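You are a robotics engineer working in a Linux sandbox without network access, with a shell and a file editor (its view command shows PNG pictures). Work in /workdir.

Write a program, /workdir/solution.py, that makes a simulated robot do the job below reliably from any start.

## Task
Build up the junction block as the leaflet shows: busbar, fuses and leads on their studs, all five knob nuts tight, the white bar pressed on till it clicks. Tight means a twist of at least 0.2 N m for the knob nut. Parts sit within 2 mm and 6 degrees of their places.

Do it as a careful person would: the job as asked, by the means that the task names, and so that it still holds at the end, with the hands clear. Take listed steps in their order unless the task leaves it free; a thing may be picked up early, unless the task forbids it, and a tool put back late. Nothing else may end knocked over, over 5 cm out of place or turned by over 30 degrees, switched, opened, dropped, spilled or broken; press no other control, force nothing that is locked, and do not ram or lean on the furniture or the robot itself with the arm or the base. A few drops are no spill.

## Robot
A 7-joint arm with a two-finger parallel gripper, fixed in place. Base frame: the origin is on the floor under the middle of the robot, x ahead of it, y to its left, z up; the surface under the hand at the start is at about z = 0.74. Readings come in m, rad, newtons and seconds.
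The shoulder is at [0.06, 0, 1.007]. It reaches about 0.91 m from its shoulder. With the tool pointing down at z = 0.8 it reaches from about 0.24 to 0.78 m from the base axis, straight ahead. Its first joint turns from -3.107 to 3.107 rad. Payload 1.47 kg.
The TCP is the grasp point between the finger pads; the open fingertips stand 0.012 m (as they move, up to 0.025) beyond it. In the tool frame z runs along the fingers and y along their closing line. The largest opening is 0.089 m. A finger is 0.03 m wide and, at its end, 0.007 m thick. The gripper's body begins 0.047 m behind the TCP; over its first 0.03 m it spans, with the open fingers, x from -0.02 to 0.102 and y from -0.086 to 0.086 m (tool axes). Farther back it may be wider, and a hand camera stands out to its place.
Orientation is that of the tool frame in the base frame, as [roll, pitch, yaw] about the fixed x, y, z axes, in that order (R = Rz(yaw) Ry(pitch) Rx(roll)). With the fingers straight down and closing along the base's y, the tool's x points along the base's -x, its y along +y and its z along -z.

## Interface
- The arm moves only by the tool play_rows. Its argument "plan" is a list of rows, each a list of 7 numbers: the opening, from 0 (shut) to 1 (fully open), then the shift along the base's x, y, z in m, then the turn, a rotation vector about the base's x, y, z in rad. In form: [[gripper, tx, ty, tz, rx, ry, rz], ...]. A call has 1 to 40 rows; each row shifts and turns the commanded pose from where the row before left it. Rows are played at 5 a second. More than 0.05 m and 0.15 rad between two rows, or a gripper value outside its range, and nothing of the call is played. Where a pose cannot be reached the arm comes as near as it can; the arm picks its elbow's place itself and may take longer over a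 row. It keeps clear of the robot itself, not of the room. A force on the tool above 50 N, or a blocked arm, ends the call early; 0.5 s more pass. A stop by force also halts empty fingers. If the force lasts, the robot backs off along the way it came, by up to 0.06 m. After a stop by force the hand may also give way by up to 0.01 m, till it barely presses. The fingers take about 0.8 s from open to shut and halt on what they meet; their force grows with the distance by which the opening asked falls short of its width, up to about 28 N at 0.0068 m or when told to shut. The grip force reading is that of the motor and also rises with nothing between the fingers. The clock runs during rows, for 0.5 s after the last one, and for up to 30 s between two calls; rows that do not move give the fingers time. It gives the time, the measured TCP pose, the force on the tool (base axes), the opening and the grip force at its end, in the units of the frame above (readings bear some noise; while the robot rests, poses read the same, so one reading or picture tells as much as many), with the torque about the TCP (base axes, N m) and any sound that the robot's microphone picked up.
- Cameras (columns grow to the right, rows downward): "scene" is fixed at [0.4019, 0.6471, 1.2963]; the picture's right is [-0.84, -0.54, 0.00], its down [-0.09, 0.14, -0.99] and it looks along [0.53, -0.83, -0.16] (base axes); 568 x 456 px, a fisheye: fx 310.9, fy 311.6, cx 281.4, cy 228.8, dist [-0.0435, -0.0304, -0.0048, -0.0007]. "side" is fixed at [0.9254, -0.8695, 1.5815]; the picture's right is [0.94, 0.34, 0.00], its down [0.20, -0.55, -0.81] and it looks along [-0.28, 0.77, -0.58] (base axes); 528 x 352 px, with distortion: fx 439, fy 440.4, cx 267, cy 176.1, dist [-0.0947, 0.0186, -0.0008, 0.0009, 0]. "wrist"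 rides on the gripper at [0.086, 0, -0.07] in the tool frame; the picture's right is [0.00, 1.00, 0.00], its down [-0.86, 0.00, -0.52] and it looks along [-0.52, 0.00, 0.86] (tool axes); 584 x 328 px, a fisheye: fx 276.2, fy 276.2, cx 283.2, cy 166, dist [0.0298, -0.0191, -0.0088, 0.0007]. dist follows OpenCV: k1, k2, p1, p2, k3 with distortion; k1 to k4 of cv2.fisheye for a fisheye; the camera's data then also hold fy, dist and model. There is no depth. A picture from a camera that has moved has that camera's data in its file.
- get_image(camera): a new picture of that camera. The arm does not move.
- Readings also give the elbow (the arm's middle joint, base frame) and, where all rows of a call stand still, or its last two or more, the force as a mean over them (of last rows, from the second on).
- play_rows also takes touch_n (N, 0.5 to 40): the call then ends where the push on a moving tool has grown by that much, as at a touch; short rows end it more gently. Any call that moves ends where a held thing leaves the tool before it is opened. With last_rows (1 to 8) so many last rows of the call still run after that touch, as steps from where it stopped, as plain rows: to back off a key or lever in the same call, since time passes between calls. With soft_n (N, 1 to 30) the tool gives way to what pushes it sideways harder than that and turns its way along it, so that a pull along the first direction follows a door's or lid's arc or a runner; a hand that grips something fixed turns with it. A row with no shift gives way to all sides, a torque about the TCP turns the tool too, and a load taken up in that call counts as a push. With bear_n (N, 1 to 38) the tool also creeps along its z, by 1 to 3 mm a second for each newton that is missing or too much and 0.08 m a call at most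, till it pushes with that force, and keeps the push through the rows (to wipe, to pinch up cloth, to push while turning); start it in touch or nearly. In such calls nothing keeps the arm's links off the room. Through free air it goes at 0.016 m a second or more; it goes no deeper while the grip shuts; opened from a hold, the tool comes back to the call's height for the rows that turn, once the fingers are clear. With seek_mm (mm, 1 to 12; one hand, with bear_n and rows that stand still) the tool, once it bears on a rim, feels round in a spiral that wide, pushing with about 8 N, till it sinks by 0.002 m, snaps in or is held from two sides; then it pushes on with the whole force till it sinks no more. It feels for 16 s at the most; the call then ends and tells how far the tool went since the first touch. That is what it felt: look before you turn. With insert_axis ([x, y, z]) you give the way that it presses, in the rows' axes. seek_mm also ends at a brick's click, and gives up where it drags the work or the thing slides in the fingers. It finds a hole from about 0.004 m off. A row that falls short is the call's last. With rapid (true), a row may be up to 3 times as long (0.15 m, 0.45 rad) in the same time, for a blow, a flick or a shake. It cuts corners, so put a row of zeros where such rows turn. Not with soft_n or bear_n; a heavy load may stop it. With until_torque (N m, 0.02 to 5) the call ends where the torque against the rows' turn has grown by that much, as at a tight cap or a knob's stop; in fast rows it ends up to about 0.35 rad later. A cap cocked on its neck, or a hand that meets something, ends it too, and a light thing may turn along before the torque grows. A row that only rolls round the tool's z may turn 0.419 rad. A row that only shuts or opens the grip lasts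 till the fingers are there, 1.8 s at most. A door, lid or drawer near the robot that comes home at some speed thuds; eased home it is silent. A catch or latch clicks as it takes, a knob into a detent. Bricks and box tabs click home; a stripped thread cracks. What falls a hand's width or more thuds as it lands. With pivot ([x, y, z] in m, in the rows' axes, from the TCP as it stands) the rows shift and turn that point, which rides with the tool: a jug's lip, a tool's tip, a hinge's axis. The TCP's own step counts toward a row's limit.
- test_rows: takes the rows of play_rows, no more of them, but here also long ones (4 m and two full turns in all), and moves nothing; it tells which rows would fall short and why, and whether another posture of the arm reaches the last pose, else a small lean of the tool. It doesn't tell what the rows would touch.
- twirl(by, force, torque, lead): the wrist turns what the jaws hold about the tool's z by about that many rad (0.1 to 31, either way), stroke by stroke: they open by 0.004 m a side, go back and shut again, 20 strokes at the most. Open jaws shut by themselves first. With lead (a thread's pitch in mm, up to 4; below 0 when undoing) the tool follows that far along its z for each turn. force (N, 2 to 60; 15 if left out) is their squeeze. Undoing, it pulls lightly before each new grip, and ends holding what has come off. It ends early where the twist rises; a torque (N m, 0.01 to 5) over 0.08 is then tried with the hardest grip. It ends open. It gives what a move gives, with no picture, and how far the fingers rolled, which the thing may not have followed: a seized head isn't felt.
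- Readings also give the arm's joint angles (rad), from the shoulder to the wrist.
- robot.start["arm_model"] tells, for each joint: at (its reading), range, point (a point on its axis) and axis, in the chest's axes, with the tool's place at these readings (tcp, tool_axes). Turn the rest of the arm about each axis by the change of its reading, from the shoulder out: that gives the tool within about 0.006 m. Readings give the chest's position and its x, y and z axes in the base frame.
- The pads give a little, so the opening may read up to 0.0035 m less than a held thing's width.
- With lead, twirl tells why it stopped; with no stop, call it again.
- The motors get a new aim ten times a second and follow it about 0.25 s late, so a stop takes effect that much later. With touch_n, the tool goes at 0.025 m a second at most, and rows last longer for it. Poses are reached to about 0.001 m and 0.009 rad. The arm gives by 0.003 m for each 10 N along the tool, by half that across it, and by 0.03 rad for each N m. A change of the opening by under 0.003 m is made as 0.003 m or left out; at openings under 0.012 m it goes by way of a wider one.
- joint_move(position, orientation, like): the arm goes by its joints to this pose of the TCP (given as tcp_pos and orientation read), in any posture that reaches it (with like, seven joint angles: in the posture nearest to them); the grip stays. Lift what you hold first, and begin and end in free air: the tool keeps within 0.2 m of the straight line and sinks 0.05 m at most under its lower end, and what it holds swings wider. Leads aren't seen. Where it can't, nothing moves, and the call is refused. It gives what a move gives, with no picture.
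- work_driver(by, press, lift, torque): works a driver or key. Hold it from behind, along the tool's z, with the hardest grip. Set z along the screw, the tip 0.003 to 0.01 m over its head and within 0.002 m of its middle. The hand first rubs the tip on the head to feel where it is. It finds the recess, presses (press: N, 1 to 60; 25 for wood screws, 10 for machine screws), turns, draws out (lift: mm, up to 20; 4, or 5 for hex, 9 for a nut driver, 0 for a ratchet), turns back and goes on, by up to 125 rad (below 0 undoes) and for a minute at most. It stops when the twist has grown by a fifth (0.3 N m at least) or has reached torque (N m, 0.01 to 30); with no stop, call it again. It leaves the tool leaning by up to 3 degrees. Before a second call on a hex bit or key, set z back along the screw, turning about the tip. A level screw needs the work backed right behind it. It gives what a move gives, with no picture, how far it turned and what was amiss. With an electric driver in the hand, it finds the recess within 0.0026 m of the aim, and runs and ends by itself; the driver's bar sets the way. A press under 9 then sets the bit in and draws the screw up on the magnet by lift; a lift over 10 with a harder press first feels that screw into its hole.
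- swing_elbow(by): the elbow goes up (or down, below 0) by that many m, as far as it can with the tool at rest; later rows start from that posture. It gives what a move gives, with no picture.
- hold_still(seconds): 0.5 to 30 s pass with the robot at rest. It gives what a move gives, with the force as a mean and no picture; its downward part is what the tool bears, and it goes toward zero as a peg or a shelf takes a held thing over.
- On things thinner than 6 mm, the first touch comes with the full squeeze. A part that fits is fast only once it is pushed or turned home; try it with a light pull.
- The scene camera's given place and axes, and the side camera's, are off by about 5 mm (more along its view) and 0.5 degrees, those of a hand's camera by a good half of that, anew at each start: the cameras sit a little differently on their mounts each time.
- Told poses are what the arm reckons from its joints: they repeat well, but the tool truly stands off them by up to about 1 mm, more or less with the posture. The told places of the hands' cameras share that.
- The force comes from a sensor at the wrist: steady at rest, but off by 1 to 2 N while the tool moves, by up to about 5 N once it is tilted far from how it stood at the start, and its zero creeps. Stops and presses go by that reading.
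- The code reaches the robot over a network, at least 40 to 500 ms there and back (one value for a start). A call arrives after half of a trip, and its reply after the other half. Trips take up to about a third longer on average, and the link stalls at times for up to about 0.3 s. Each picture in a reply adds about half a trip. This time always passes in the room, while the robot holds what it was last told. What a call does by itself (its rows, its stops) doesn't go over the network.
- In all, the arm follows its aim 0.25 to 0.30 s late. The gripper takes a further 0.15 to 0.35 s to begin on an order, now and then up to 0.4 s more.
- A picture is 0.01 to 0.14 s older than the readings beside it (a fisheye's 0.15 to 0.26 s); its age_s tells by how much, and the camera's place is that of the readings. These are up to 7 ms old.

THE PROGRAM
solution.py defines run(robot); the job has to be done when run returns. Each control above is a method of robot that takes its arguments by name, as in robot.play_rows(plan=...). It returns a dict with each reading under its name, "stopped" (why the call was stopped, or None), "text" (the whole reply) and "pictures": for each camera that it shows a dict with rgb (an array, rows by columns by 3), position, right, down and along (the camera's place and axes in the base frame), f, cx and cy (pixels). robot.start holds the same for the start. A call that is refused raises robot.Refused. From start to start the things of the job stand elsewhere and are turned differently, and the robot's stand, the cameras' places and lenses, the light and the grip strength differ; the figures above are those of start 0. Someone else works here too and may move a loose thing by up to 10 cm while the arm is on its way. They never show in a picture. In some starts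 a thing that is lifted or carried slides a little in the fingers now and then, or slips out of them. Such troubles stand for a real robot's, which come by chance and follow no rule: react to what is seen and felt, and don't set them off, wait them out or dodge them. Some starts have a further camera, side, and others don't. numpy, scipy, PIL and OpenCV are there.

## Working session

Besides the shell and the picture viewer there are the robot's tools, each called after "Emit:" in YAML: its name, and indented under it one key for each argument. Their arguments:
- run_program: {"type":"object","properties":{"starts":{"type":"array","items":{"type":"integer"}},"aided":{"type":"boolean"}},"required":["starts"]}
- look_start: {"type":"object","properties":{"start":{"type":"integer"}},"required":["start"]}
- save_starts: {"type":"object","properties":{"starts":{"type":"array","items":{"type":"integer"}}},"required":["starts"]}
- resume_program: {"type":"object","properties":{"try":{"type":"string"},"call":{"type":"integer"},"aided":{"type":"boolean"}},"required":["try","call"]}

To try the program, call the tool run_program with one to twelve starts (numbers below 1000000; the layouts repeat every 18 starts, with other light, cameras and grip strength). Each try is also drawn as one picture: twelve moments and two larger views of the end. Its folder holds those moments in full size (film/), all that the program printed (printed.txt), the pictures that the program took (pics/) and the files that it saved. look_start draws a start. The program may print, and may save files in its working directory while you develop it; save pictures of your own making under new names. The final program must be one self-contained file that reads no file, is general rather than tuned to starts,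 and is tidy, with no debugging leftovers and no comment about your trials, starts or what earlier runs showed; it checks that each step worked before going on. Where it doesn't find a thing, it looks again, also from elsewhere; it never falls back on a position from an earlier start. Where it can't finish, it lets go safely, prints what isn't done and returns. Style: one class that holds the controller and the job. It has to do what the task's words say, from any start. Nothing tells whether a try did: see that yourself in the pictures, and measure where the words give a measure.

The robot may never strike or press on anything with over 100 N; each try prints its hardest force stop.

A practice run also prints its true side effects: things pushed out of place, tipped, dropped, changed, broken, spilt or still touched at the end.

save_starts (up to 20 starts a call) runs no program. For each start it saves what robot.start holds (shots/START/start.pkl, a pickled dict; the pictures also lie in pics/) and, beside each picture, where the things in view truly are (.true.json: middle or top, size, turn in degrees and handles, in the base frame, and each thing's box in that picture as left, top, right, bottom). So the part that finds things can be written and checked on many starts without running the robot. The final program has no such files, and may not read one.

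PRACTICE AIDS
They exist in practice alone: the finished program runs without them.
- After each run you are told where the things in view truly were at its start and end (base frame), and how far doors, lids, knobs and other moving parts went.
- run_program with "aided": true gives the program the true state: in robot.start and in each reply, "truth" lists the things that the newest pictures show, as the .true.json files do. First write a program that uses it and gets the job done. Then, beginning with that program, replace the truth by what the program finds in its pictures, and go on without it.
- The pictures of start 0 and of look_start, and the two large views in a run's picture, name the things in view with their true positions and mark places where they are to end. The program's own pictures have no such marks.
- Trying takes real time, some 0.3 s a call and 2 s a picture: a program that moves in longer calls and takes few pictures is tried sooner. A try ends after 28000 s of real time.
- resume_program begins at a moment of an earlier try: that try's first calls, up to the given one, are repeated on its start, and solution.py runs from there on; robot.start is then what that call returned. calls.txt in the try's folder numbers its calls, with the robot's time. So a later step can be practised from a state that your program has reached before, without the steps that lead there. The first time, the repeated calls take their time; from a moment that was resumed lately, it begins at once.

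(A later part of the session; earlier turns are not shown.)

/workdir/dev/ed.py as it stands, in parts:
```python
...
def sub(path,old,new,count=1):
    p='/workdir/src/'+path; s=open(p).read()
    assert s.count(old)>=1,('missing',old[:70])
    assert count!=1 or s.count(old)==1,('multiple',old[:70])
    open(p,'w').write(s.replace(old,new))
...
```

```bash
cd /workdir; sed -n 501,994p src/c_job.py
```

```text
        """Works out how the part lies near its known place; tells whether it is there."""
        shape, known = part.shape, self.scenery(part)
        heights = self.supports(part.name, middle(part), part)
        step = max(0.8, shape.radius / 70)

        def guess(attitudes, near, span):
            poses = [resting(shape, attitude, *carried(near, shape.middle)[:2], z)
                     for attitude in attitudes for z in heights]
            best_by_height = {}
            for found in match(shape, poses, span, step, views, known):
                best_by_height.setdefault(round(lowest(Record(shape=shape, pose=found.pose))), found)
            return [found for found in best_by_height.values() if found.score > 0][:2]

        def spun(attitude, count):
            return [turn(z=yaw) @ attitude for yaw in np.arange(count) * 2 * pi / count]

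        def is_propped(pose):
            heights = carried(pose, shape.corners)[:, 2] - self.table_z
            return heights.min() > -2.5 and (part.name == 'nut' or heights.max() > shape.high[2] + 5)

        may_lean = norm((self.cloud(part) - middle(part))[:, :2], axis=1).min() < shape.radius
        if part.name == 'nut':
            leans = [(lean, LYING) for lean in (0, pi, 1.23, pi / 2)]
            leans += [(lean, LOOSE) for lean in (0.35, 0.9, 1.4, 1.9, pi - 0.35) if may_lean]
            trials = [(found, freedom) for lean, freedom in leans
                      for found in guess(spun(turn(y=lean), 16 if lean % pi else 1), part.pose, 16)]
        else:
            headings = spun(turn(z=bearing(part.pose[:, 0])), 64)[:64 // part.kind.turns]
            slopes = [((0,), LYING)] + [((-0.4, -0.2, 0, 0.2, 0.4), LOOSE)] * int(may_lean)
            span = 16 + 0.6 * shape.radius
            trials = [(found, freedom) for rough in guess(headings, part.pose, span)[:1]
                      for roll, (pitches, freedom) in product(part.kind.lists, slopes)
                      for found in guess([turn(z=yaw) @ rough.pose @ turn(y=pitch) @ rolled(shape, roll)
                                          for yaw in (-0.04, 0, 0.04) for pitch in pitches],
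                                         rough.pose, span)]
        fits, doubt = [], 0.08 if part.name == 'nut' or part.setbacks else 0.25
        for found, freedom in trials:
            fit = fit_edges(shape, found.pose, views, known[1:], freedom)
            apart = abs(fit.pose - found.pose)[2] @ [shape.radius, shape.radius, 0, 1]
            if freedom is LYING or is_propped(fit.pose) and (apart > 3.5 or abs(found.pose[2, 0]) > 0.1):
                fit.fill = match(shape, [fit.pose], step, step, views, known)[0]
                fit.merit = (fit.support + fit.fill.right - doubt * (freedom is LOOSE)
                             + fit.fill.score / max(found.score for found, _ in trials))
                fits.append(fit)
        best = max(fits, key=lambda fit: fit.merit, default=None)
        trace('identify', part.name, best, fits, self)
        if best is None or best.fill.right < 0.7 or best.fill.news < 0.15 or best.support < 0.25:
            return False
        # The bar's top and bottom look alike, so it is taken to lie nearest to its known attitude.
        twins = [best.pose @ half_turn(shape, axis) for axis in np.eye(3) if part.name == 'bar']
        part.pose = min([best.pose, *twins], key=lambda pose: norm((pose - part.pose)[:3, :3]))
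        return True

    def locate(self, part):
        """Measures the part from close by. If it is gone, looks for it farther and farther off."""
        for scope in ('near', 'wide', 'all', None):
            views = self.look_at(middle(part), 3, 150 + 0.4 * part.shape.radius, part)
            if self.identify(part, views):
                return
            area = grid((*middle(part)[:2], self.table_z + 10), 220, 2)
            if scope == 'wide':
                views = self.look_at(middle(part), 3, 320, part)
            elif scope == 'all':
                views, area = self.look_around(), grid((300, 0, self.table_z + 10), 950, 3)
            if scope:
                gain = mosaic(views, area, self.scenery(part))[0]
                pose = self.search(part.name, part.shape, views, area, gain, 7, part)
                part.pose = part.pose if pose is None else pose
        self.things = self.known(part)
        raise RuntimeError('it was not found')

    def fit_grip(self, view, freedom, move=np.eye(4)):
        """Fits the held part to the view, from its known grip, moved between the pads."""
        part, pads = self.held, self.tool @ shift(z=TIP - 5)
        return fit_edges(part.shape, pads @ move @ inv(pads) @ self.tool @ part.grip, [view], [],
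                         freedom, pads)

    def check_grip(self, view):
        """Measures anew how the held part sits in the jaws, in case it has slid."""
        part = self.held
        firm = self.fit_grip(view, FIRM)
        pitches = (0,) if part.name == 'nut' else (-0.08, 0, 0.08)
        freedom = (*FIRM[:2], 3, FIRM[3], 0.06 if any(pitches) else FIRM[4], FIRM[5])
        loose = max((self.fit_grip(view, freedom, shift(z=z) @ turn(y=pitch))
                     for z, pitch in product((0, 3, 6), pitches)), key=lambda fit: fit.support)
        trace('inspect', part, firm, loose, 0, self)
        if loose.support > firm.support + 0.04:
            part.grip = inv(self.tool) @ loose.pose

    # ---------------------------------------------------------------------------------- gripping

    def grasp(self, part, way, cloud):
        """The hand's pose and opening for taking the part in that way, or None if it cannot be had."""
        hold, tip = way.hold, tip_length(way.hold.width)
        point = carried(part.pose, np.add(hold.point, (way.along, 0, 0)))
        square = (shift(*point) @ hand(way.heading, way.pitch)
                  @ shift(12 * max(np.sin(way.pitch), 0) - way.aside, 0, hold.depth - tip))
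        floor = lowest(part) + 1.3
        if part.name == 'busbar':
            floor -= 4 if floor > self.table_z + 16 and way.along == 0 else 0.8
        square = shift(z=max(floor - carried(square, [(-15, 0, tip), (15, 0, tip)])[:, 2].min(), 0)) @ square
        tool = about(point, turn(z=way.skew)) @ square
        if not in_reach(tool) or any(norm((tool - miss) * [30, 30, 30, 1]) < 15 for miss in part.misses):
            return None
        # The jaws square a leaning nut up as they close.
        askew = np.cross(square[:3, 1], part.pose[:3, 2]) * (square[:, 1] @ part.pose[:, 2])
        squared = about(point, turn(*askew)) @ part.pose if part.name == 'nut' else part.pose
        load, skin = Record(shape=part.shape, grip=inv(square) @ squared), carried(part.pose, part.shape.skin)
        snug = next((opening for opening in np.arange(hold.width + 6, FULL_OPENING, 3)
                     if self.clearance(tool, opening, skin) > 2.5), None)
        for opening in (min(snug + 6, FULL_OPENING), snug) if snug else ():
            room = min(self.clearance(shift(z=z) @ tool, opening, cloud, load if way.skew else None)
                       for z in ((0, 11, 23, 35) if way.pitch else (0,)))
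            if room > 1.2 and self.headroom(tool, opening) > 8:
                cost = (max(6 - room, 0) + 3 * (opening == snug) + 3 * abs(way.pitch) + 10 * abs(way.skew)
                        + abs(way.along) / 30 + 0.3 * abs(arm_state(tool)[3] - 0.7 * arm_state(self.aim)[3]))
                return Record(tool=tool, grip=load.grip, opening=opening, width=hold.width, cost=cost)
        return None

    def grasps(self, part, pose=None, lists=None):
        """The grasps on the part that are in reach and clear, the best first. Given a pose, those from
        the first lists of ways that will be had there while the block is built up."""
        cloud = self.cloud(part)
        if pose is not None:
            part = Record(**{**vars(part), 'pose': pose})
            cloud = np.vstack([cloud, carried(self.block.pose, BUILT_UP.skin)])
        cloud = cloud[norm(cloud[:, :2] - middle(part)[:2], axis=1) < 420]
        for ways in ways_to_grip(part)[:lists]:
            yield from sorted(filter(None, (self.grasp(part, way, cloud) for way in ways)),
                              key=lambda grasp: grasp.cost)

    def pick(self, part):
        """Takes the part up from where it was measured."""
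        for grasp in self.grasps(part):
            self.opening = grasp.opening
            if self.travel(shift(z=35) @ grasp.tool, grasp.tool):
                break
        else:
            self.drag_out(part)
            raise RuntimeError('it could not be gripped where it lay')
        view, known = self.look(), self.scenery(part)
        fit = fit_edges(part.shape, part.pose, [view], known[1:], (1, 1, *LYING[2:5], 0.02))
        fill = match(part.shape, [fit.pose], 1, 1, [view], known)
        trace('hover', part, fit, fill, grasp, self)
        if not fill or fill[0].right < 0.55 or fit.support < 0.2:
            raise RuntimeError('it is no longer where it was')
        tool, part.pose = fit.pose @ inv(part.pose) @ grasp.tool, fit.pose
        self.play(straight(self.aim, drawn_in(shift(z=30) @ tool), 10))
        short = self.lower(tool, 0, 4)
        part.misses.append(tool)
        if short > 2.5:
            raise RuntimeError('a finger met something on the way down')
        if short > 0:
            self.play([shift(z=0.7) @ self.aim])
        self.set_opening(0)
        trace('gripped', part, short, self)
        if abs(self.width - grasp.width) > 2.5:
            raise RuntimeError('the jaws did not close on it')
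        if part.name == 'bar' and abs(self.width - grasp.width) > 1:     # it lies on its other face
            roll = pi / 2 if self.width < grasp.width else -list_angle(part.pose)
            grasp.grip = grasp.grip @ about(part.shape.middle, turn(x=roll))
        off = carried(inv(tool), self.tool[:3, 3])
        part.grip, part.misses = shift(-off[0], 0, -off[2]) @ grasp.grip, []
        self.held, self.heard = part, ''
        fit = self.fit_grip(self.look(), GRIPPED)
        trace('reference', part, fit, self)
        part.grip = inv(self.tool) @ fit.pose
        self.rise(35)

    def release(self):
        """Opens the jaws and draws them off."""
        if self.held:
            self.held.pose, self.held = self.tool @ self.held.grip, None
        outward, leaning = -self.aim[:3, 2], abs(self.aim[2, 1]) > 0.2
        if leaning:     # the lower finger would roll the part back if it rose under it
            outward = outward * (1, 1, 0) / norm(outward[:2])
        self.set_opening(self.width + (5 if leaning else 8))
        back = shift(*15 * outward) @ self.aim
        goal = drawn_in(shift(z=42 - 15 * outward[2]) @ back)
        self.glide(goal, straight(self.aim, back, 5) + straight(back, goal, 15))

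    def resting_pitch(self, part):
        """The pitch of the hand at which the held part would stay as it is set down."""
        if part.name == 'nut' or abs(part.grip[1, 0]) > 0.7:
            upright = np.arctan2(part.grip[0, 2], -part.grip[2, 2])
            pitches = wrapped(upright + np.array([0, -pi / 2, pi / 2, pi]))
        else:
            pitches = wrapped(np.arctan2(part.grip[2, 0], part.grip[0, 0]) + np.array([0, pi]))
        beyond = abs(pitches.clip(*PITCH_LIMITS) - pitches)
        return pitches.clip(*PITCH_LIMITS)[np.argmin(np.maximum(beyond, 0.3))]

    def is_shut_in(self, part):
        """Whether the part can be had now, but hardly once the block is built up."""
        return (norm(middle(part) - middle(self.block)) < 200 + part.shape.radius
                and not any(self.grasps(part, part.pose, 2)) and any(self.grasps(part)))

    def free_patches(self, part, pitch):
        """Places on the table with room for the held part and the fingers, each with a heading for
        the hand, the handiest first."""
        attitude, skin = hand(0, pitch), part.shape.skin
        tips = list(product((-15, 15), (-self.width / 2 - 12, self.width / 2 + 12), [TIP]))
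        outline = carried(attitude, np.vstack([carried(part.grip, skin[::len(skin) // 30]), tips]))
        outline = (outline - carried(attitude @ part.grip, part.shape.middle)) @ (1, 1j, 0)
        azimuth, radius, roll = (axis.ravel() for axis in np.meshgrid(
            np.arange(-1.6, 1.6, 0.04), np.arange(380, 730, 20), np.arange(-2.5, 2.6, 0.25)))
        spots = SHOULDER[0] + radius * np.exp(1j * azimuth)
        points = spots[:, None] + np.exp(1j * (azimuth + roll))[:, None] * outline
        points = np.stack([points.real, points.imag, 0 * points.real], -1)
        local = carried(inv(self.table.pose), points)[..., :2]
        room = (self.table.shape.high[:2] - abs(local)).min((1, 2)) - 15
        gaps = cKDTree(self.cloud()[:, :2]).query(points[room > 8, :, :2], distance_upper_bound=80)[0]
        room[room > 8] = np.minimum(room[room > 8], gaps.min(1))
        strain = abs(abs(roll) - 1.5) if abs(pitch) > 0.4 else abs(roll - arm_state(self.aim)[3] / 2)
        cost = (abs(spots - self.aim[:2, 3] @ (1, 1j)) + 10 * (60 - room).clip(0) + 60 * strain
                + 2 * (radius - 620).clip(0))
        return [(spots[i].real, spots[i].imag, azimuth[i] + roll[i])
                for i in np.argsort(cost) if room[i] > 8]

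    def set_down_poses(self, part):
        """The hand's poses that set the held part down where it can be taken up well."""
        pitch, cloud = self.resting_pitch(part), self.cloud()
        listing, plans = list_angle(hand(0, pitch) @ part.grip), [(0, 1), (0, 2), (0, 0)]
        if part.name == 'bar' and abs(listing) > 1 and abs(pitch) < 0.1:
            plans.insert(0, (-np.sign(listing) * LEAN_LIMIT, 1))
        for (lean, lists), (x, y, heading) in product(plans, self.free_patches(part, pitch)[:700]):
            attitude = hand(heading, pitch) @ part.grip @ turn(x=lean)
            pose = resting(part.shape, attitude, x, y, self.table_z)
            tool = pose @ inv(part.grip)
            if (in_reach(tool) and self.headroom(tool, self.width) > (-8 if lean else 8)
                    and self.clearance(tool, self.width + 10, cloud) > 6
                    and (not lists or any(self.grasps(part, pose, lists)))):
                yield tool

    def put_down(self):
        """Sets the held part down on a free patch of the table."""
        part = self.held
        for tool in islice(self.set_down_poses(part), 40):
            if not self.travel(shift(z=40) @ tool, tool):
                continue
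            short = self.lower(tool, 6, 3)
            trace('down', part, short, self)
            if short < 10:
                return self.release()
            self.rise(35)
        raise RuntimeError('there is no room to set it down')

    def wipe(self, part, point, move, attitudes, follows=1.0):
        """Sets the shut fingertips on the part and draws them along, so that it follows by that
        share of the move; tells whether there was room for it."""
        cloud, skin = self.cloud(part), carried(part.pose, part.shape.skin)
        gaps = cKDTree(cloud[cloud[:, 2] > lowest(part) + 2]).query(
            skin + np.linspace(0, follows, 6)[:, None, None] * move, distance_upper_bound=6)[0].min(1)
        if gaps.min() < min(gaps[0] - 0.5, 5):
            return False
        for attitude in attitudes:
            tool = shift(*point) @ attitude @ shift(15 * np.sign(attitude[2, 0].round(2)), 0, -TIP)
            if all(in_reach(pose) and self.clearance(pose, 0, cloud) > 2 for pose in (tool, shift(*move) @ tool)):
                self.opening = 0
                if self.travel(shift(z=30) @ tool, tool):
                    trace('wipe', self.lower(tool, 5, 2), self)
                    self.play(straight(self.aim, shift(*move) @ self.aim, 1.5), still=2, bear_n=6)
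                    trace('wiped', (self.tool - tool)[:3, 3], self)
                    self.aim, part.pose = self.tool, shift(*follows * move) @ part.pose
                    self.rise(35)
                    return True
        return False

    def roll_upright(self, part):
        """Rolls a lead that lies on its side or back onto its ring's face; tells whether it did."""
        listing, heading = list_angle(part.pose), bearing(part.pose[:, 0]) + pi / 2
        if not part.name.endswith('lead') or abs(listing) < 0.6 or lowest(part) > self.table_z + 3:
            return False
        move = 2.3 * CABLE * listing * np.array([np.cos(heading), np.sin(heading), 0])
        point = carried(part.pose, (part.shape.low[0], 0, CABLE)) + (0, 0, CABLE) - move / 4
        return self.wipe(part, point, move, [hand(heading), hand(heading + pi)], 0.5)

    def drag_out(self, part):
        """Drags the part toward where it can be gripped, if there is such a place near by."""
        skin = carried(part.pose, part.shape.skin)
        top = skin[skin[:, 2] > skin[:, 2].max() - 1]
        point = top[norm(top - top.mean(0), axis=1).argmin()]
        attitudes = [hand(bearing(point - SHOULDER) + roll, pitch)
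                     for pitch in PITCHES for roll in np.arange(-2.4, 2.5, 0.3)]
        for length, (x, y) in product((25, 50, 90), ring(1, 12)):
            move = length * np.array([x, y, 0])
            if any(self.grasps(part, shift(*move) @ part.pose, 3)) and self.wipe(part, point, move, attitudes):
                return

    # -------------------------------------------------------------------------------- assembling

    def seat_poses(self, part, place):
        """The hand's poses that bring the held part to its place, the best first."""
        cloud, turns = self.cloud(), part.kind.turns
        if part.name == 'nut' and (abs(carried(part.grip, HOLDS['nut'].point)[0]) > 1.5
                                   or part.grip[2, 2] > -np.cos(0.05)):
            return []
        wanted = 2.5 if part.name == 'nut' else 0
        tools = [place @ turn(z=2 * pi * k / turns) @ inv(part.grip) for k in range(turns)]
        tools = [leaned_in(tool, place[:3, 3], part.kind.hover + 12) for tool in tools
                 if tilt(tool) > pi - 0.2 and norm(overreach(tool)) < 8]
        tools = [tool for tool in tools if in_reach(tool)]
        tools.sort(key=lambda tool: abs(arm_state(tool)[3] - wanted))
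        return [tool for tool in tools[:3]
                if self.clearance(shift(z=3.5) @ tool, self.width + 6, cloud) > 0.5]

    def thread_on(self, part, place):
        """Lowers the held part onto its studs or pins; tells whether its grip allowed that."""
        hover, rest = part.kind.hover, part.kind.rest
        if not any(self.travel(shift(z=hover) @ tool, tool) for tool in self.seat_poses(part, place)):
            return False
        for nudge in NUDGES if part.name == 'nut' else NUDGES[:2]:
            view = self.look()
            self.check_grip(view)
            part.pose = self.tool @ part.grip
            block = fit_edges(self.block.shape, self.block.pose, [view], self.known(self.block), SETTLED,
                              searches=(2, 1.5))
            target = block.pose @ inv(self.block.pose) @ place @ shift(*nudge)
            tool = min(self.seat_poses(part, target), key=lambda tool: norm(tool - self.aim), default=None)
            if tool is None or norm(rotation_vector(tool @ inv(self.aim))) > 0.5:
                return False
            self.play(straight(self.aim, shift(z=hover - 2) @ tool, 10))
            short = self.lower(tool, 2, 3)
            trace('thread', part, short, block, target, self)
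            if short > rest and part.name != 'nut':
                self.play([], still=6, bear_n=3, seek_mm=3)
                self.aim, short = self.tool, self.tool[2, 3] - tool[2, 3]
                trace('thread', part, short, block, target, self)
            if short < rest and (part.name != 'nut' or self.start_thread()):
                return True
            self.glide(shift(z=hover) @ tool)
        return False

    def stroke(self, start, angle):
        """The poses that turn a nut down its thread by the angle."""
        return [start @ turn(z=part * angle) @ shift(z=part * angle / (2 * pi) * THREAD)
                for part in np.arange(1, 13) / 12]

    def start_thread(self):
        """Turns the nut onto its stud and tries with a light pull whether the thread has taken."""
        start = self.aim
        free = self.play(self.stroke(start, STROKE), bear_n=4, until_torque=0.15)
        self.bear(1, 2)
        turned = self.aim
        fast = not self.play(straight(turned, shift(z=4) @ turned, 1), touch_n=3)
        trace('start', free, fast, (self.tool - start)[2, 3], (turned - start)[2, 3], self)
        if fast and self.reply['stopped'] and 'left the tool' in self.reply['stopped']:
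            raise RuntimeError('it slipped out of the jaws')
        self.aim = shift(z=self.tool[2, 3] - turned[2, 3]) @ turned
        if fast and free:
            return True
        angle = (arm_state(start)[3] - arm_state(turned)[3]) % (2 * pi)
        self.play(self.stroke(self.aim, -angle))
        return False

    def screw_down(self, place):
        """Runs the started nut down its stud in long strokes, then tightens it."""
        nut, self.held = self.held, None
        nut.pose = self.aim @ nut.grip
        left = nut.pose[2, 3] - place[2, 3]
        end = self.aim @ shift(*carried(nut.grip, HOLDS['nut'].point)[:2])
        while left > 1.6:
            self.set_opening(self.width + 8)
            self.glide(end)
            self.play([end @ turn(z=-part * STROKE) for part in np.arange(1, 13) / 12])
            self.set_opening(0)
            if abs(self.width - HOLDS['nut'].width) > 2.5:
                raise RuntimeError('it came off its stud')
            turned = self.play(self.stroke(self.aim, STROKE), until_torque=0.15)
            trace('stroke', left, turned, place, self)
            if not turned:
                break
            end, left = self.aim, left - STROKE / (2 * pi) * THREAD
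        for _ in range(3):
            self.note(self.robot.twirl(by=12, force=15, lead=THREAD, torque=0.3))
            self.aim, self.opening = self.tool, self.width
            trace('twirl', place, self)
            if 'torque asked for' in self.reply['text']:
                nut.pose = place
                return self.rise(40)
        raise RuntimeError('it did not come tight')

    def press_home(self, bar, place):
        """Lets go of the bar on its pins and presses it down with shut fingers till it clicks."""
        self.release()
        self.set_opening(0)
        for along, force in ((0, 31), (0, 38), (-55, 34), (55, 34)):
            point = place @ shift(along, 0, bar.shape.high[2] + TIP)
            tool = min((point @ hand(heading) for heading in (0, pi)), key=lambda tool: norm(tool - self.aim))
            self.glide(shift(z=15) @ tool)
            self.lower(tool, 4, 4)
            self.bear(force, 9)
            trace('press', force, self.heard, tool, self)
            if 'snap' in self.heard or 'click' in self.heard:
                self.rise(20)
                return self.set_opening(40)
        bar.pose = place @ half_turn(bar.shape, (1, 0, 0))
        raise RuntimeError('it did not click, so it is taken to lie upside down')

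    def is_seated(self, part, place):
        """Looks whether the part sits in its place."""
        view, known = self.look(), self.scenery(part)
        fit = fit_edges(part.shape, place, [view], known[1:], LYING)
        fill = match(part.shape, [fit.pose], 1, 1, [view], known)
        error = inv(place) @ fit.pose
        trace('seated', part, fit, fill, error, self)
        return (bool(fill) and fill[0].right > 0.65 and fit.support > 0.2 and norm(error[:3, 3]) < 3
                and (part.name == 'nut' or abs(bearing(error[:, 0])) < 0.05))

    def next_part(self, name):
        """The loose part to take next for the step of that name: one that would get shut in, or
        else the handiest of that name."""
        for _ in range(2):
            loose = [thing for thing in self.things
                     if not thing.done and thing.name in (later for later, _ in self.to_do)]
            parts = [part for part in loose if part.setbacks < 3 and self.is_shut_in(part)]
            parts = parts or [part for part in loose if part.name == name]
            if parts:
                return min(parts, key=lambda part: norm(middle(part) - self.block.pose[:3, 3])
                           + 300 * (tilt(part.pose) > 2) + 1000 * (part.setbacks // 3))
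            self.find_parts(self.look_around())
        raise RuntimeError('it was not found')

    def install(self, name, seat):
        """Puts one part in its place."""
        place, part, setback = self.block.pose @ seat, None, None
        for _ in range(16):
            try:
                if setback:
                    self.let_go()
                    setback = None
                self.unwind()
                part = self.next_part(name)
                self.locate(part)
                if self.roll_upright(part):
                    continue
                self.pick(part)
                if part.name != name or not self.thread_on(part, place):
                    self.put_down()
                    continue
                if name == 'nut':
                    self.screw_down(place)
                elif name == 'bar':
                    self.press_home(part, place)
                else:
                    self.release()
                if not self.is_seated(part, place):
                    raise RuntimeError('it does not sit in its place')
                part.pose, part.done = place, True
                return
            except (RuntimeError, self.robot.Refused) as error:
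                setback = error
                if part:
                    part.setbacks += 1
                print(f'{name}: {error}')
        raise RuntimeError(f'{name}: {setback or "it could not be brought onto its place"}')

    def let_go(self):
        """Frees the hand after a setback."""
        part = self.held
        if part and self.width < 1.2:
            x, y, _ = carried(self.tool @ part.grip, part.shape.middle)
            part.pose, self.held = resting(part.shape, self.tool @ part.grip, x, y, self.table_z), None
        if self.held:
            self.rise(20)
            self.put_down()
        elif self.tool[2, 3] < self.table_z + 160:
            self.release()

    def withdraw(self):
        """Leaves the hand empty and clear of the work."""
        if self.held or self.opening == 0:
            try:
                self.let_go()
            except (RuntimeError, self.robot.Refused):
                if self.held:
                    self.lower(self.aim, self.aim[2, 3] - self.table_z, 3)
                self.set_opening(self.width + 8)
        self.play(straight(self.aim, shift(z=60) @ self.aim, 30))

    def run(self):
        try:
            self.take_stock()
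            while self.to_do:
                self.install(*self.to_do[0])
                self.to_do.pop(0)
        except (RuntimeError, self.robot.Refused) as error:
            print(f'Stopped: {error}. Not done:', ', '.join(name for name, _ in self.to_do))
        else:
            print('The junction block is built up.')
        self.withdraw()


def run(robot):
    JunctionBlockJob(robot).run()
```

```bash
cd /workdir; cat src/z_dev.py; cat dev/ed.py; cat dev/bench.py; cat dev/t38.py; cat dev/lib.py
```

```text
# ---- development only
import pickle, time, traceback, sys, zlib
np.set_printoptions(precision=2, suppress=True, linewidth=200)
LOG = []
TRACE = []
OUT = [None]


def say(*a):
    OUT[0].write(' '.join(str(x) for x in a) + '\n'); OUT[0].flush()


def p6(T):
    return f'[{T[0,3]:.1f} {T[1,3]:.1f} {T[2,3]:.1f} | {np.degrees(rotation_vector(T)).round(1)}]'


def true_error(name, pose, frame=np.eye(4)):
    truth = next((e[2]['truth'] for e in LOG[::-1] if e[0] == 'get_image' and e[2].get('truth')), [])
    words = name.replace('bar', 'clamp').replace('busclamp', 'busbar').split()
    c = carried(pose, SHAPES[name].middle)
    cand = [t for t in truth if all(w in t['name'] for w in words) and 'board' not in t['name']]
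    if not cand: return ''
    t = min(cand, key=lambda t: norm(1000 * np.array(t['centre']) - c))
    return f'TRUE {((1000 * np.array(t["centre"]) - c) @ frame[:3, :3]).round(1)} tilt {t.get("tilt")}'


def trace(tag, *a):
    J = a[-1]; r = J.reply; head = f'#{len(LOG)} t={r["t"]:.0f} {tag}'
    F = f'F={np.round(r.get("mean force", r["ft_force"]), 1)} Tz={r["ft_torque"][2]:.2f} w={J.width:.1f}'
    if tag == 'identify':
        b = a[1]
        say(head, a[0], 'none' if b is None else f'at {carried(b.pose, SHAPES[a[0]].middle).round(1)} yaw {np.degrees(bearing(b.pose[:,0])):.0f} tilt {np.degrees(tilt(b.pose)):.1f} list {np.degrees(list_angle(b.pose)):.0f} sup {b.support:.2f} right {b.fill.right:.2f} news {b.fill.news:.2f}',
            [(int(np.degrees(tilt(f.pose))), round(float(f.merit), 2)) for f in sorted(a[2], key=lambda f: -f.merit)][:3], '' if b is None else true_error(a[0], b.pose))
        if b is not None: TRACE.append((len(LOG), tag, a[0], b.pose))
    elif tag in ('inspect', 'reference'):
        part = a[0]; pads = J.tool @ shift(z=TIP - 5); fits = [f for f in a[1:3] if hasattr(f, 'support')]
        d = [p6(inv(pads) @ f.pose @ inv(J.tool @ part.grip) @ pads) + f' {f.support:.2f}' for f in fits]
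        say(head, *d, f'px {a[3]:.1f}' if tag == 'inspect' else '', f'w={J.width:.1f}', true_error(part.name, J.tool @ part.grip, J.tool))
        TRACE.append((len(LOG), tag, part.name, fits[-1].pose)); TRACE.append((len(LOG), tag + '0', part.name, J.tool @ part.grip))
    elif tag == 'hover':
        part, fit, fill, g = a[:4]
        say(head, (carried(fit.pose, part.shape.middle) - middle(part)).round(2), f'sup {fit.support:.2f} right {fill[0].right if fill else -1:.2f} cost {g.cost:.1f} state {arm_state(g.tool)} q7 {r["joint angles"][6]}')
        TRACE.append((len(LOG), tag, part.name, fit.pose))
    elif tag in ('gripped', 'down'):
        say(head, f'short {a[1]:.1f}', F, arm_state(J.aim) if tag == 'down' else '')
    elif tag == 'thread':
        part, short, block, target = a[:4]
        say(head, f'short {short:.1f} block {(block.pose - J.block.pose)[:2, 3]} sup {block.support:.2f} off {((J.tool @ part.grip) - target)[:3, 3]}', F)
    elif tag == 'seated':
        part, fit, fill, error = a[:4]
        say(head, part.name, p6(error), f'sup {fit.support:.2f} right {fill[0].right if fill else -1:.2f}'); TRACE.append((len(LOG), tag, part.name, fit.pose))
    elif tag in ('stroke', 'twirl', 'press'):
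        extra = [l for l in r['text'].split('\n') if l.startswith(('heard', 'fingers', 'strokes'))]
        say(head, *[round(float(x), 1) if isinstance(x, float) else x for x in a[:-2]], (J.tool - a[-2])[:3, 3], F, (r['stopped'] or '')[:70], extra)
    else:
        say(head, *[round(float(x), 1) if isinstance(x, float) else x for x in a[:-1]], F)


class Recorder:
    def __init__(s, robot):
        s.robot = robot; s.start = dict(robot.start); s.Refused = robot.Refused
        if 'tcp_pos' not in s.start: s.start.update({k: v for k, v in robot.hold_still(seconds=0.5).items() if k != 'pictures'})
        if 'wrist' not in (s.start.get('pictures') or {}): s.start['pictures'] = robot.get_image(camera='wrist')['pictures']

    def __getattr__(s, name):
        def call(**k):
            r = getattr(s.robot, name)(**k)
            LOG.append((name, k, r))
            if name != 'test_rows' and name != 'get_image':
                odd = [l for l in r['text'].split('\n') if l.startswith('heard')]
                if odd or (r['stopped'] and 'as much as was asked' not in r['stopped']):
                    say(f'#{len(LOG)} t={r["t"]:.0f} !!', name, (r['stopped'] or '')[:160], odd, r['tcp_pos'], r['grip_width'])
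            elif name == 'test_rows' and 'would fall short' in r:
                say(f'#{len(LOG)} test_rows', str(r['would fall short'])[:200])
            return r
        return call


def run(robot):
    import builtins
    OUT[0] = open('trace.txt', 'w')
    globals()['print'] = lambda *a: (say(f'#{len(LOG)} PRINT', *a), builtins.print(*a))
    t = time.process_time()
    job = JunctionBlockJob(Recorder(robot))
    try:
        script(job) if 'script' in globals() else job.run()
    except Exception:
        say(traceback.format_exc()); builtins.print(traceback.format_exc()[-600:])
    finally:
        say('cpu', time.process_time() - t, 'table', job.table_z, 'mount', p6(job.mount), 'block', job.block and p6(job.block.pose))
        pickle.dump(dict(start=job.robot.start, log=LOG, trace=TRACE, mount=job.mount, balance=job.balance, things=[(t.name, t.pose, t.done) for t in job.things], table=job.table_z, state={k: getattr(job, k) for k in ('things', 'table', 'block', 'mount', 'balance', 'table_z')}), open('log.pkl', 'wb'))
import re
def sub(path,old,new,count=1):
    p='/workdir/src/'+path; s=open(p).read()
    assert s.count(old)>=1,('missing',old[:70])
    assert count!=1 or s.count(old)==1,('multiple',old[:70])
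    open(p,'w').write(s.replace(old,new))
def method(name,new,path='c_job.py',indent='    '):
    p='/workdir/src/'+path; s=open(p).read()
    m=re.search(r'^'+indent+r'def '+name+r'\(.*?(?=^\n+(?:'+indent+r'def |'+indent+r'# ---|def |class |# ---|[A-Z_]+ =)|\Z)',s,re.S|re.M)
    assert m,name
    if indent and new.strip('\n').startswith('def'):
        import textwrap; new=textwrap.indent(new,indent)
    open(p,'w').write(s[:m.start()]+(new.strip('\n')+'\n' if new else '')+s[m.end()+(0 if new else 1):])
"""identify() on recorded views, against the truth."""
from lib import *
from t6 import stub
def cases(runs,want):
    for p in runs:
        R=pickle.load(open(p+'/log.pkl','rb')); L=R['log']; S=R['state']
        for t in R['trace']:
            if t[1]!='identify' or want not in t[2]: continue
            idx=[i for i in range(t[0],max(t[0]-9,0),-1) if L[i-1][0]=='get_image'][:2]
            truth=L[idx[0]-1][2].get('truth') or []
            words=t[2].replace('bar','clamp').replace('busclamp','busbar').split()
            c=carried(t[3],SHAPES[t[2]].middle)
            cand=[x for x in truth if all(w in x['name'] for w in words) and 'board' not in x['name']]
            if not cand: continue
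            J=stub(0); J.table=S['table']; J.table_z=S['table_z']; J.things=[x for x in S['things'] if x.name in('block','leaflet','board','clutter')]; J.block=S['block']
            part=J.add(t[2],SHAPES[t[2]],shift(2,-2)@t[3])
            yield p[-7:]+f' #{t[0]}',J,part,[run_view(R,i) for i in idx],min(cand,key=lambda x:norm(1e3*np.array(x['centre'])-c))
if __name__=='__main__':
    got={}
    sol.trace=lambda tag,name,best,fits,J: got.update(best=best,fits=fits)
    E=[]
    for name,J,part,views,tr in cases(sorted(sum([glob.glob('/workdir/runs/'+a) for a in sys.argv[2:]],[])),sys.argv[1]):
        ok=J.identify(part,views); b=got['best']
        if b is None: print(name,'none'); continue
        e=(1e3*np.array(tr['centre'])-carried(b.pose,part.shape.middle))@turn(z=bearing(b.pose[:,0]))[:3,:3]
        other=[f.merit for f in got['fits'] if norm((f.pose-b.pose)[2,:3])>.6]
        E.append([*e,b.merit-max(other,default=0),b.support])
        if abs(e).max()>1.6 or E[-1][3]<.12 or not ok or abs(np.degrees(tilt(b.pose))-tr['tilt'])>10 or tr['tilt']>10 and 'lead' in part.name: print(name,part.name,ok,'err',e.round(1),'tilt %.0f/%d margin %.2f sup %.2f'%(np.degrees(tilt(b.pose)),tr['tilt'],E[-1][3],b.support))
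    E=np.array(E); print(len(E),'mean',E.mean(0),'sd',E.std(0),'min margin',E[:,3].min().round(2))
from lib import *
R=load_run('035_start90'); J=job_of(R); J.things=[t for t in J.things if t.name in('block','leaflet') or t.done and t.name!='nut']
L=R['log']; print([(i+1,L[i][0]) for i in range(356,362)]); st=next(e[2] for e in L[:360][::-1] if e[0]=='play_rows'); T=tool_of(st); cloud=J.cloud(); print(T[:3,3],arm_state(T))
for r in L[360][1]['plan'][:10]:
    T=shift(*1000*np.array(r[1:4]))@about(T[:3,3],turn(*r[4:]))@T; print(T[:3,3],round(J.clearance(T,r[0]*88.8,cloud),1),round(r[0]*88.8),arm_state(T)[3:],np.round(wrist(T)))
print(L[360][2]['text'][:700])
R=load_run('035_start98'); J=job_of(R); J.things=[t for t in J.things if t.name!='busbar']
P=[t[3] for t in R['trace'] if t[0]==70][0]; V=[run_view(R,i) for i in (67,70)]
for z in (0,8,14,18,22):
    Q=P.copy(); Q[2,3]=740+z
    r=match(SHAPES['busbar'],[turn_@Q for turn_ in [about(Q[:3,3],turn(z=a)) for a in (-.02,0,.02)]],20,1,V,J.scenery())[0]; f=fit_edges(SHAPES['busbar'],r.pose,V,J.things,LYING)
    print(z,r.score,r.news,r.right,f.support,f.pose[:3,3])
print(J.supports('busbar',P[:3,3],None))
import sys,glob,json,pickle,time,os
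import numpy as np, cv2
np.set_printoptions(precision=2,suppress=True,linewidth=160)
src=''.join(open(f).read() for f in sorted(glob.glob('/workdir/src/[a-y]_*.py')))
open('/workdir/dev/sol.py','w').write(src)
sys.path.insert(0,'/workdir/dev')
from sol import *
import sol
def tool_of(r):
    o=r['orientation']; return shift(*1000*np.array(r['tcp_pos']))@turn(z=o[2])@turn(y=o[1])@turn(x=o[0])
def log_views(path,idx=None,mount=np.eye(4),bal=None):
    L=pickle.load(open(path,'rb')); L=L if idx is None else [L[i] for i in idx]
    V=[make_view(e['pic'],tool_of(e['state']),e['state']['grip_width']*1e3,np.ones(3,np.float32),mount) for e in L]
    b=colour_balance(V) if bal is None else bal
    for v in V: v.image*=b
    return V,L
def survey(n): return log_views(glob.glob(f'/workdir/runs/00[678]_start{n}/log.pkl')[0])
def truths(n):
    out=[]
    lists=[e['truth'] or [] for e in pickle.load(open(glob.glob(f'/workdir/runs/00[678]_start{n}/log.pkl')[0],'rb'))]
    for l in lists:
        for t in l:
            if not any(o['name']==t['name'] and norm(np.subtract(o['centre'],t['centre']))<.01 for o in out): out.append(t)
    return out
def overlay(view,things,sc=2,crop=True,pad=15,known=(),gamma=.7):
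    im=cv2.resize((255*(view.image[:,:,::-1].clip(0,255)/255.)**gamma).astype(np.uint8),None,fx=sc,fy=sc,interpolation=cv2.INTER_CUBIC); al=[]
    for t in things:
        m=visible_marks(view,t,[k for k in known if k is not t])
        if len(m):
            uv=project(view,carried(t.pose,m[:,:3])); al.append(uv)
            for u,v in (uv+.5)*sc-.5: cv2.circle(im,(int(round(u)),int(round(v))),0,(255,0,255),-1)
    if crop and al:
        uv=np.vstack(al); lo=np.maximum((uv.min(0)-pad)*sc,0).astype(int);hi=((uv.max(0)+pad)*sc).astype(int); im=im[lo[1]:hi[1],lo[0]:hi[0]]
    return np.ascontiguousarray(im[::-1,::-1])
def label(im,s): return cv2.putText(np.ascontiguousarray(im),str(s),(3,16),0,.55,(0,255,255),2)
def tile(ims,name='/workdir/v/a.png',W=1800):
    rows=[[]];w=0
    for im in ims:
        if w+im.shape[1]>W and rows[-1]: rows.append([]);w=0
        rows[-1].append(im[:,:W]);w+=im.shape[1]
    out=[]
    for r in rows:
        h=max(i.shape[0] for i in r);out.append(np.hstack([np.pad(i,((0,h-i.shape[0]),(0,0),(0,0))) for i in r]))
    w=max(r.shape[1] for r in out)
    cv2.imwrite(name,np.vstack([np.pad(r,((0,0),(0,w-r.shape[1]),(0,0))) for r in out]))
PAL=np.array([(60,110,60),(0,0,0),(60,60,60),(255,255,255),(150,150,150),(0,255,255),(255,0,0),(0,0,255),(0,255,0),(0,110,220),(255,0,255)],np.uint8)
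def classes(im):
    o=material_odds(im)[...,:-1].copy(); o[...,4]*=0; return PAL[o.argmax(2)]
def load_run(path):
    path=glob.glob(f'/workdir/runs/{path}')[0]
    return pickle.load(open(path+'/log.pkl','rb'))
def run_view(R,i,mount=None):
    """view of call number i (1-based as in trace)"""
    log=R['log']; assert log[i-1][0]=='get_image',log[i-1][0]
    st=next((e[2] for e in log[:i-1][::-1] if 'tcp_pos' in e[2]),R['start'])
    v=make_view(log[i-1][2]['pictures']['wrist'],tool_of(st),st['grip_width']*1e3,R['balance'],R['mount'] if mount is None else mount)
    v.tool=tool_of(st); v.width=st['grip_width']*1e3
    return v
def p6(T): return f'[{T[0,3]:.2f} {T[1,3]:.2f} {T[2,3]:.2f} | {np.degrees(rotation_vector(T)).round(2)}]'
def job_of(R,done_only=False):
    J=JunctionBlockJob(Record(start=R['start'])); S=R['state']
    J.table,J.mount,J.balance,J.table_z=S['table'],S['mount'],S['balance'],S['table_z']
    for t in S['things']:
        a=J.add(t.name,leaflet_model('any') if t.name=='leaflet' else SHAPES.get(t.name,t.shape),t.pose.copy()); a.done=t.done
        if t.name=='block': J.block=a
    return J
def tr(tag,*a):
    if tag=='identify':
        b=a[1]; print('  identify',a[0],None if b is None else (carried(b.pose,SHAPES[a[0]].middle).round(1),'tilt %.0f sup %.2f right %.2f news %.2f'%(np.degrees(tilt(b.pose)),b.support,b.fill.right,b.fill.news)),[(int(np.degrees(tilt(f.pose))),round(float(f.pose[2,3])),round(float(f.support),2),round(float(f.merit),2)) for f in sorted(a[2],key=lambda f:-f.merit)][:4])
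sol.trace=tr
```

```bash
cd /workdir/dev; cat > e9.py <<'EOF'
from ed import *
sub('c_job.py',"return [found for found in best_by_height.values() if found.score > 0][:2]","return [found for found in best_by_height.values() if found.score > 0][:5]")
EOF
python e9.py; cat t6.py | head -30; export OMP_NUM_THREADS=1; (time timeout 500 python bench.py busbar '032_*' '034_*' '035_*') 2>&1 | tail -20
```

```text
from lib import *
def stub(n):
    st=pickle.load(open(f'/workdir/shots/{n%18}/start.pkl','rb'))
    return JunctionBlockJob(Record(start=st))
def compare(J,n):
    out=[]
    for t in truths(n):
        nm=t['name']; key={'copper busbar':'busbar','knob nut':'nut','white clamp bar':'bar','nut board':'board'}.get(nm,' '.join(nm.split()[::2]))
        c=[th for th in J.things if th.name==key]
        if not c: out.append(f'MISSING {key}'); continue
        d=min(norm(middle(th)[:2]-np.array(t['centre'][:2])*1e3) for th in c)
        if d>3.5: out.append(f'{key} {d:.1f}')
    return out
if __name__=='__main__':
  ims=[]
  for n in map(int,sys.argv[1:]):
    V,L=survey(n); J=stub(n); t=time.time(); J.read_table(V); t1=time.time(); J.find_parts(V)
    print(n,'%.1f %.1f'%(t1-t,time.time()-t1),'block',J.block.pose[:2,3],np.degrees(bearing(J.block.pose[:,0])).round(1),len(J.things),sum(t.name=='clutter' for t in J.things),compare(J,n))
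    pickle.dump((J.table,J.things),open(f'/workdir/v/world{n}.pkl','wb'))
    v=min(V,key=lambda v:norm(project(v,J.block.pose[:3,3])-[283,120])); ims.append(label(overlay(v,J.things,sc=1.5,crop=False,known=J.things),n))
  tile(ims)
start55 #45 busbar True err [-0.7 -2.   1.9] tilt 0/0 margin 2.48 sup 0.62
start77 #45 busbar True err [ 1.3  0.6 -1.7] tilt 0/0 margin 2.49 sup 0.64
start81 #64 busbar True err [-0.5  1.7 -0.1] tilt 0/0 margin 2.43 sup 0.60
start96 #64 busbar True err [-0.  -0.6 -0.2] tilt 14/166 margin 2.30 sup 0.58
start96 #83 busbar True err [-0.3 -0.5 -0.1] tilt 9/174 margin 2.46 sup 0.70
start98 #84 busbar False err [-1.2 -4.2  8.4] tilt 0/67 margin 1.80 sup 0.60
start98 #90 busbar False err [-1.3 -4.2  8.4] tilt 0/67 margin 2.10 sup 0.46
start98 #105 busbar False err [-1.  -4.2  8.4] tilt 0/67 margin 1.83 sup 0.66
start98 #132 busbar False err [-1.2 -4.4  8.4] tilt 0/67 margin 1.93 sup 0.45
start99 #84 busbar False err [0.2 4.9 5. ] tilt 0/173 margin 2.02 sup 0.23
39 mean [-0.2  -0.27  0.65  2.46  0.67] sd [0.7  1.68 2.8  0.22 0.11] min margin 1.8

real	1m19.246s
user	1m15.327s
sys	0m3.296s
```

```bash
cd /workdir; grep -n -B12 -A6 '#361' runs/035_start90/trace.txt | cut -c1-260; cd dev; OMP_NUM_THREADS=1 timeout 300 python t38.py 2>&1 | cut -c1-300 | head -30
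```

```text
95-#324 t=886 seated yellow lead [0.2 0.0 0.0 | [-0.  -0.  -0.1]] sup 0.75 right 0.78
96-#330 t=908 identify red lead at [605.  411.3 746.2] yaw -43 tilt 0.1 list -0 sup 0.72 right 0.89 news 0.84 [(0, 2.62), (119, 2.45), (179, 2.45)] TRUE [-1.  -0.3 -0.2] tilt 0
97-#333 t=916 hover [-0.83  0.35  0.  ] sup 0.69 right 0.89 cost 0.1 state [  0.58 691.79 765.91  -1.34   0.     0.  ] q7 1.295
98-#336 t=922 gripped short 0.0 F=[ 0.1 -0.  -0.3] Tz=-0.03 w=12.8 
99-#337 t=922 reference [0.0 -0.4 -0.0 | [ 0. -0.  0.]] 0.48  w=12.8 TRUE [0.3 0.2 0.1] tilt 0
100-#341 t=929 inspect [0.1 0.6 0.0 | [-0.  -0.1  0.1]] 0.47 [0.0 0.6 0.3 | [ 0.  -1.7  0.1]] 0.61 px 0.0 w=12.8 TRUE [ 0.3 -0.1 -0.1] tilt 0
101-#343 t=933 thread short 9.3 block [-0.11 -0.15] sup 0.55 off [-0.34 -0.05  9.06] F=[-0.3 -0.2 -1.2] Tz=0.00 w=12.8
102-#344 t=937 !! play_rows stopped in row 6: it sank and bears again, or is held from two sides; the commanded pose is now the measured one [] [0.6017, 0.249, 0.8088] 0.0128
103-#344 t=937 thread short -0.5 block [-0.11 -0.15] sup 0.55 off [-0.97 -0.22 -1.79] F=[-0.4 -0.4  1. ] Tz=0.00 w=12.8
104-#347 t=942 seated red lead [0.1 0.6 0.0 | [-0.  -0.   0.4]] sup 0.72 right 0.80
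105-#353 t=965 identify nut at [519.1 240.8 757.6] yaw -0 tilt 20.7 list 2 sup 0.07 right 0.96 news -0.00 [(20, 0.4), (50, 0.27)] TRUE [ 96.9 -98.8  18.4] tilt 180
106-#359 t=978 identify nut at [616.5 141.3 778.5] yaw 112 tilt 167.0 list 178 sup 0.31 right 0.84 news 0.32 [(167, 2.12), (179, 2.1), (12, 1.36)] TRUE [-0.5  0.7 -2.5] tilt 180
107:#361 t=987 !! play_rows stopped in row 8: the force on the tool passed its limit at 57 N (the readings are from after the stop); the commanded pose is now the measured one [] [0.6058, 0.1115, 0.8325] 0.0332
108:#361 PRINT nut: a move ended early (stopped in row 8: the force on the tool passed its limit at 57 N (the readings are from after the stop); the commanded pose is now the measured one)
109-#370 t=1012 identify nut at [615.5 142.3 774.5] yaw -180 tilt 180.0 list -180 sup 0.29 right 0.90 news 0.39 [(179, 2.16), (156, 2.07), (0, 1.4)] TRUE [ 0.5 -0.3  1.5] tilt 180
110-#373 t=1022 hover [-1.07 -0.3   0.  ] sup 0.42 right 0.79 cost 3.9 state [  0.24 587.64 801.6   -0.27   0.08   0.29] q7 0.255
111-#376 t=1028 gripped short 0.0 F=[-0.   0.1 -0.2] Tz=0.01 w=16.5 
112-#377 t=1028 reference [-0.9 -0.0 -0.0 | [ 0. -0.  0.]] 0.25  w=16.5 TRUE [ 1.  -0.3 -2. ] tilt 180
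113-#381 t=1038 DROP nut over [-106.  -70.  126.] 0.0
114-#381 PRINT nut: a move ended early (the held thing left the tool (practice))
[(357, 'test_rows'), (358, 'play_rows'), (359, 'get_image'), (360, 'test_rows'), (361, 'play_rows'), (362, 'play_rows')]
[621.4 122.  827.5] [  0.21 574.5  827.5    2.     0.    -0.  ]
[621.59 123.35 828.51] 1.3 31 [ 1.86  0.   -0.  ] [ 547.  106. 1075.]
[621.77 124.7  829.52] 0.6 31 [ 1.72  0.   -0.  ] [ 547.  108. 1076.]
[621.95 126.05 830.53] 2.7 31 [ 1.58  0.   -0.  ] [ 547.  109. 1077.]
[622.12 127.41 831.54] 4.1 31 [ 1.44  0.   -0.  ] [ 547.  110. 1078.]
[622.3  128.76 832.56] 4.8 31 [ 1.3  0.  -0. ] [ 547.  111. 1079.]
[622.46 130.12 833.57] 5.0 31 [ 1.16  0.   -0.  ] [ 548.  113. 1080.]
[622.63 131.48 834.58] 4.0 31 [ 1.02  0.   -0.  ] [ 548.  114. 1081.]
[622.79 132.84 835.59] 2.8 31 [ 0.88 -0.   -0.  ] [ 548.  115. 1082.]
[622.95 134.2  836.6 ] 4.8 31 [ 0.74 -0.   -0.  ] [ 548.  117. 1083.]
[623.11 135.56 837.61] 8.8 31 [ 0.6 -0.  -0. ] [ 548.  118. 1084.]
t: 987.4
tcp_pos: [0.6058, 0.1115, 0.8325]
orientation: [-3.072, 0.044, 1.387]
ft_force: [-2.4, -1.0, 0.7]
ft_torque: [0.0, 0.01, 0.06]
grip_width: 0.0332
grasp_force: 0.1
joint angles: [-0.054, 0.52, 0.304, 1.747, -0.194, 0.986, -1.054]
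elbow: [0.2501, 0.0059, 1.2359]
joints allow a turn about the tool's z of: [4.712, -2.443]
chest position: [-0.0002, -0.0001, 1.0071]
chest axes: [[1.0, 0.0001, 0.0002], [-0.0001, 1.0, 0.0001], [-0.0002, -0.0001, 1.0]]
stops so far: 1, the hardest at 57 N
stopped in row 8: the force on the tool passed its limit at 57 N (the readings are from after the stop); the commanded pose is now the measured one
0 0.17962071299552917 0.8800898624392088 0.92641807 0.0 [ 400.37 -438.15  740.  ]
8 0.18171462416648865 0.8110230093505332 0.8899397 0.39766211772903454 [ 403.35 -439.35  748.  ]
14 0.18181487172842026 0.7533185769679195 0.85781497 0.5335603292866293 [ 405.18 -441.61  754.  ]
18 0.1747778356075287 0.6876458349651215 0.8216228 0.6562653757256042 [ 405.91 -443.07  758.  ]
```

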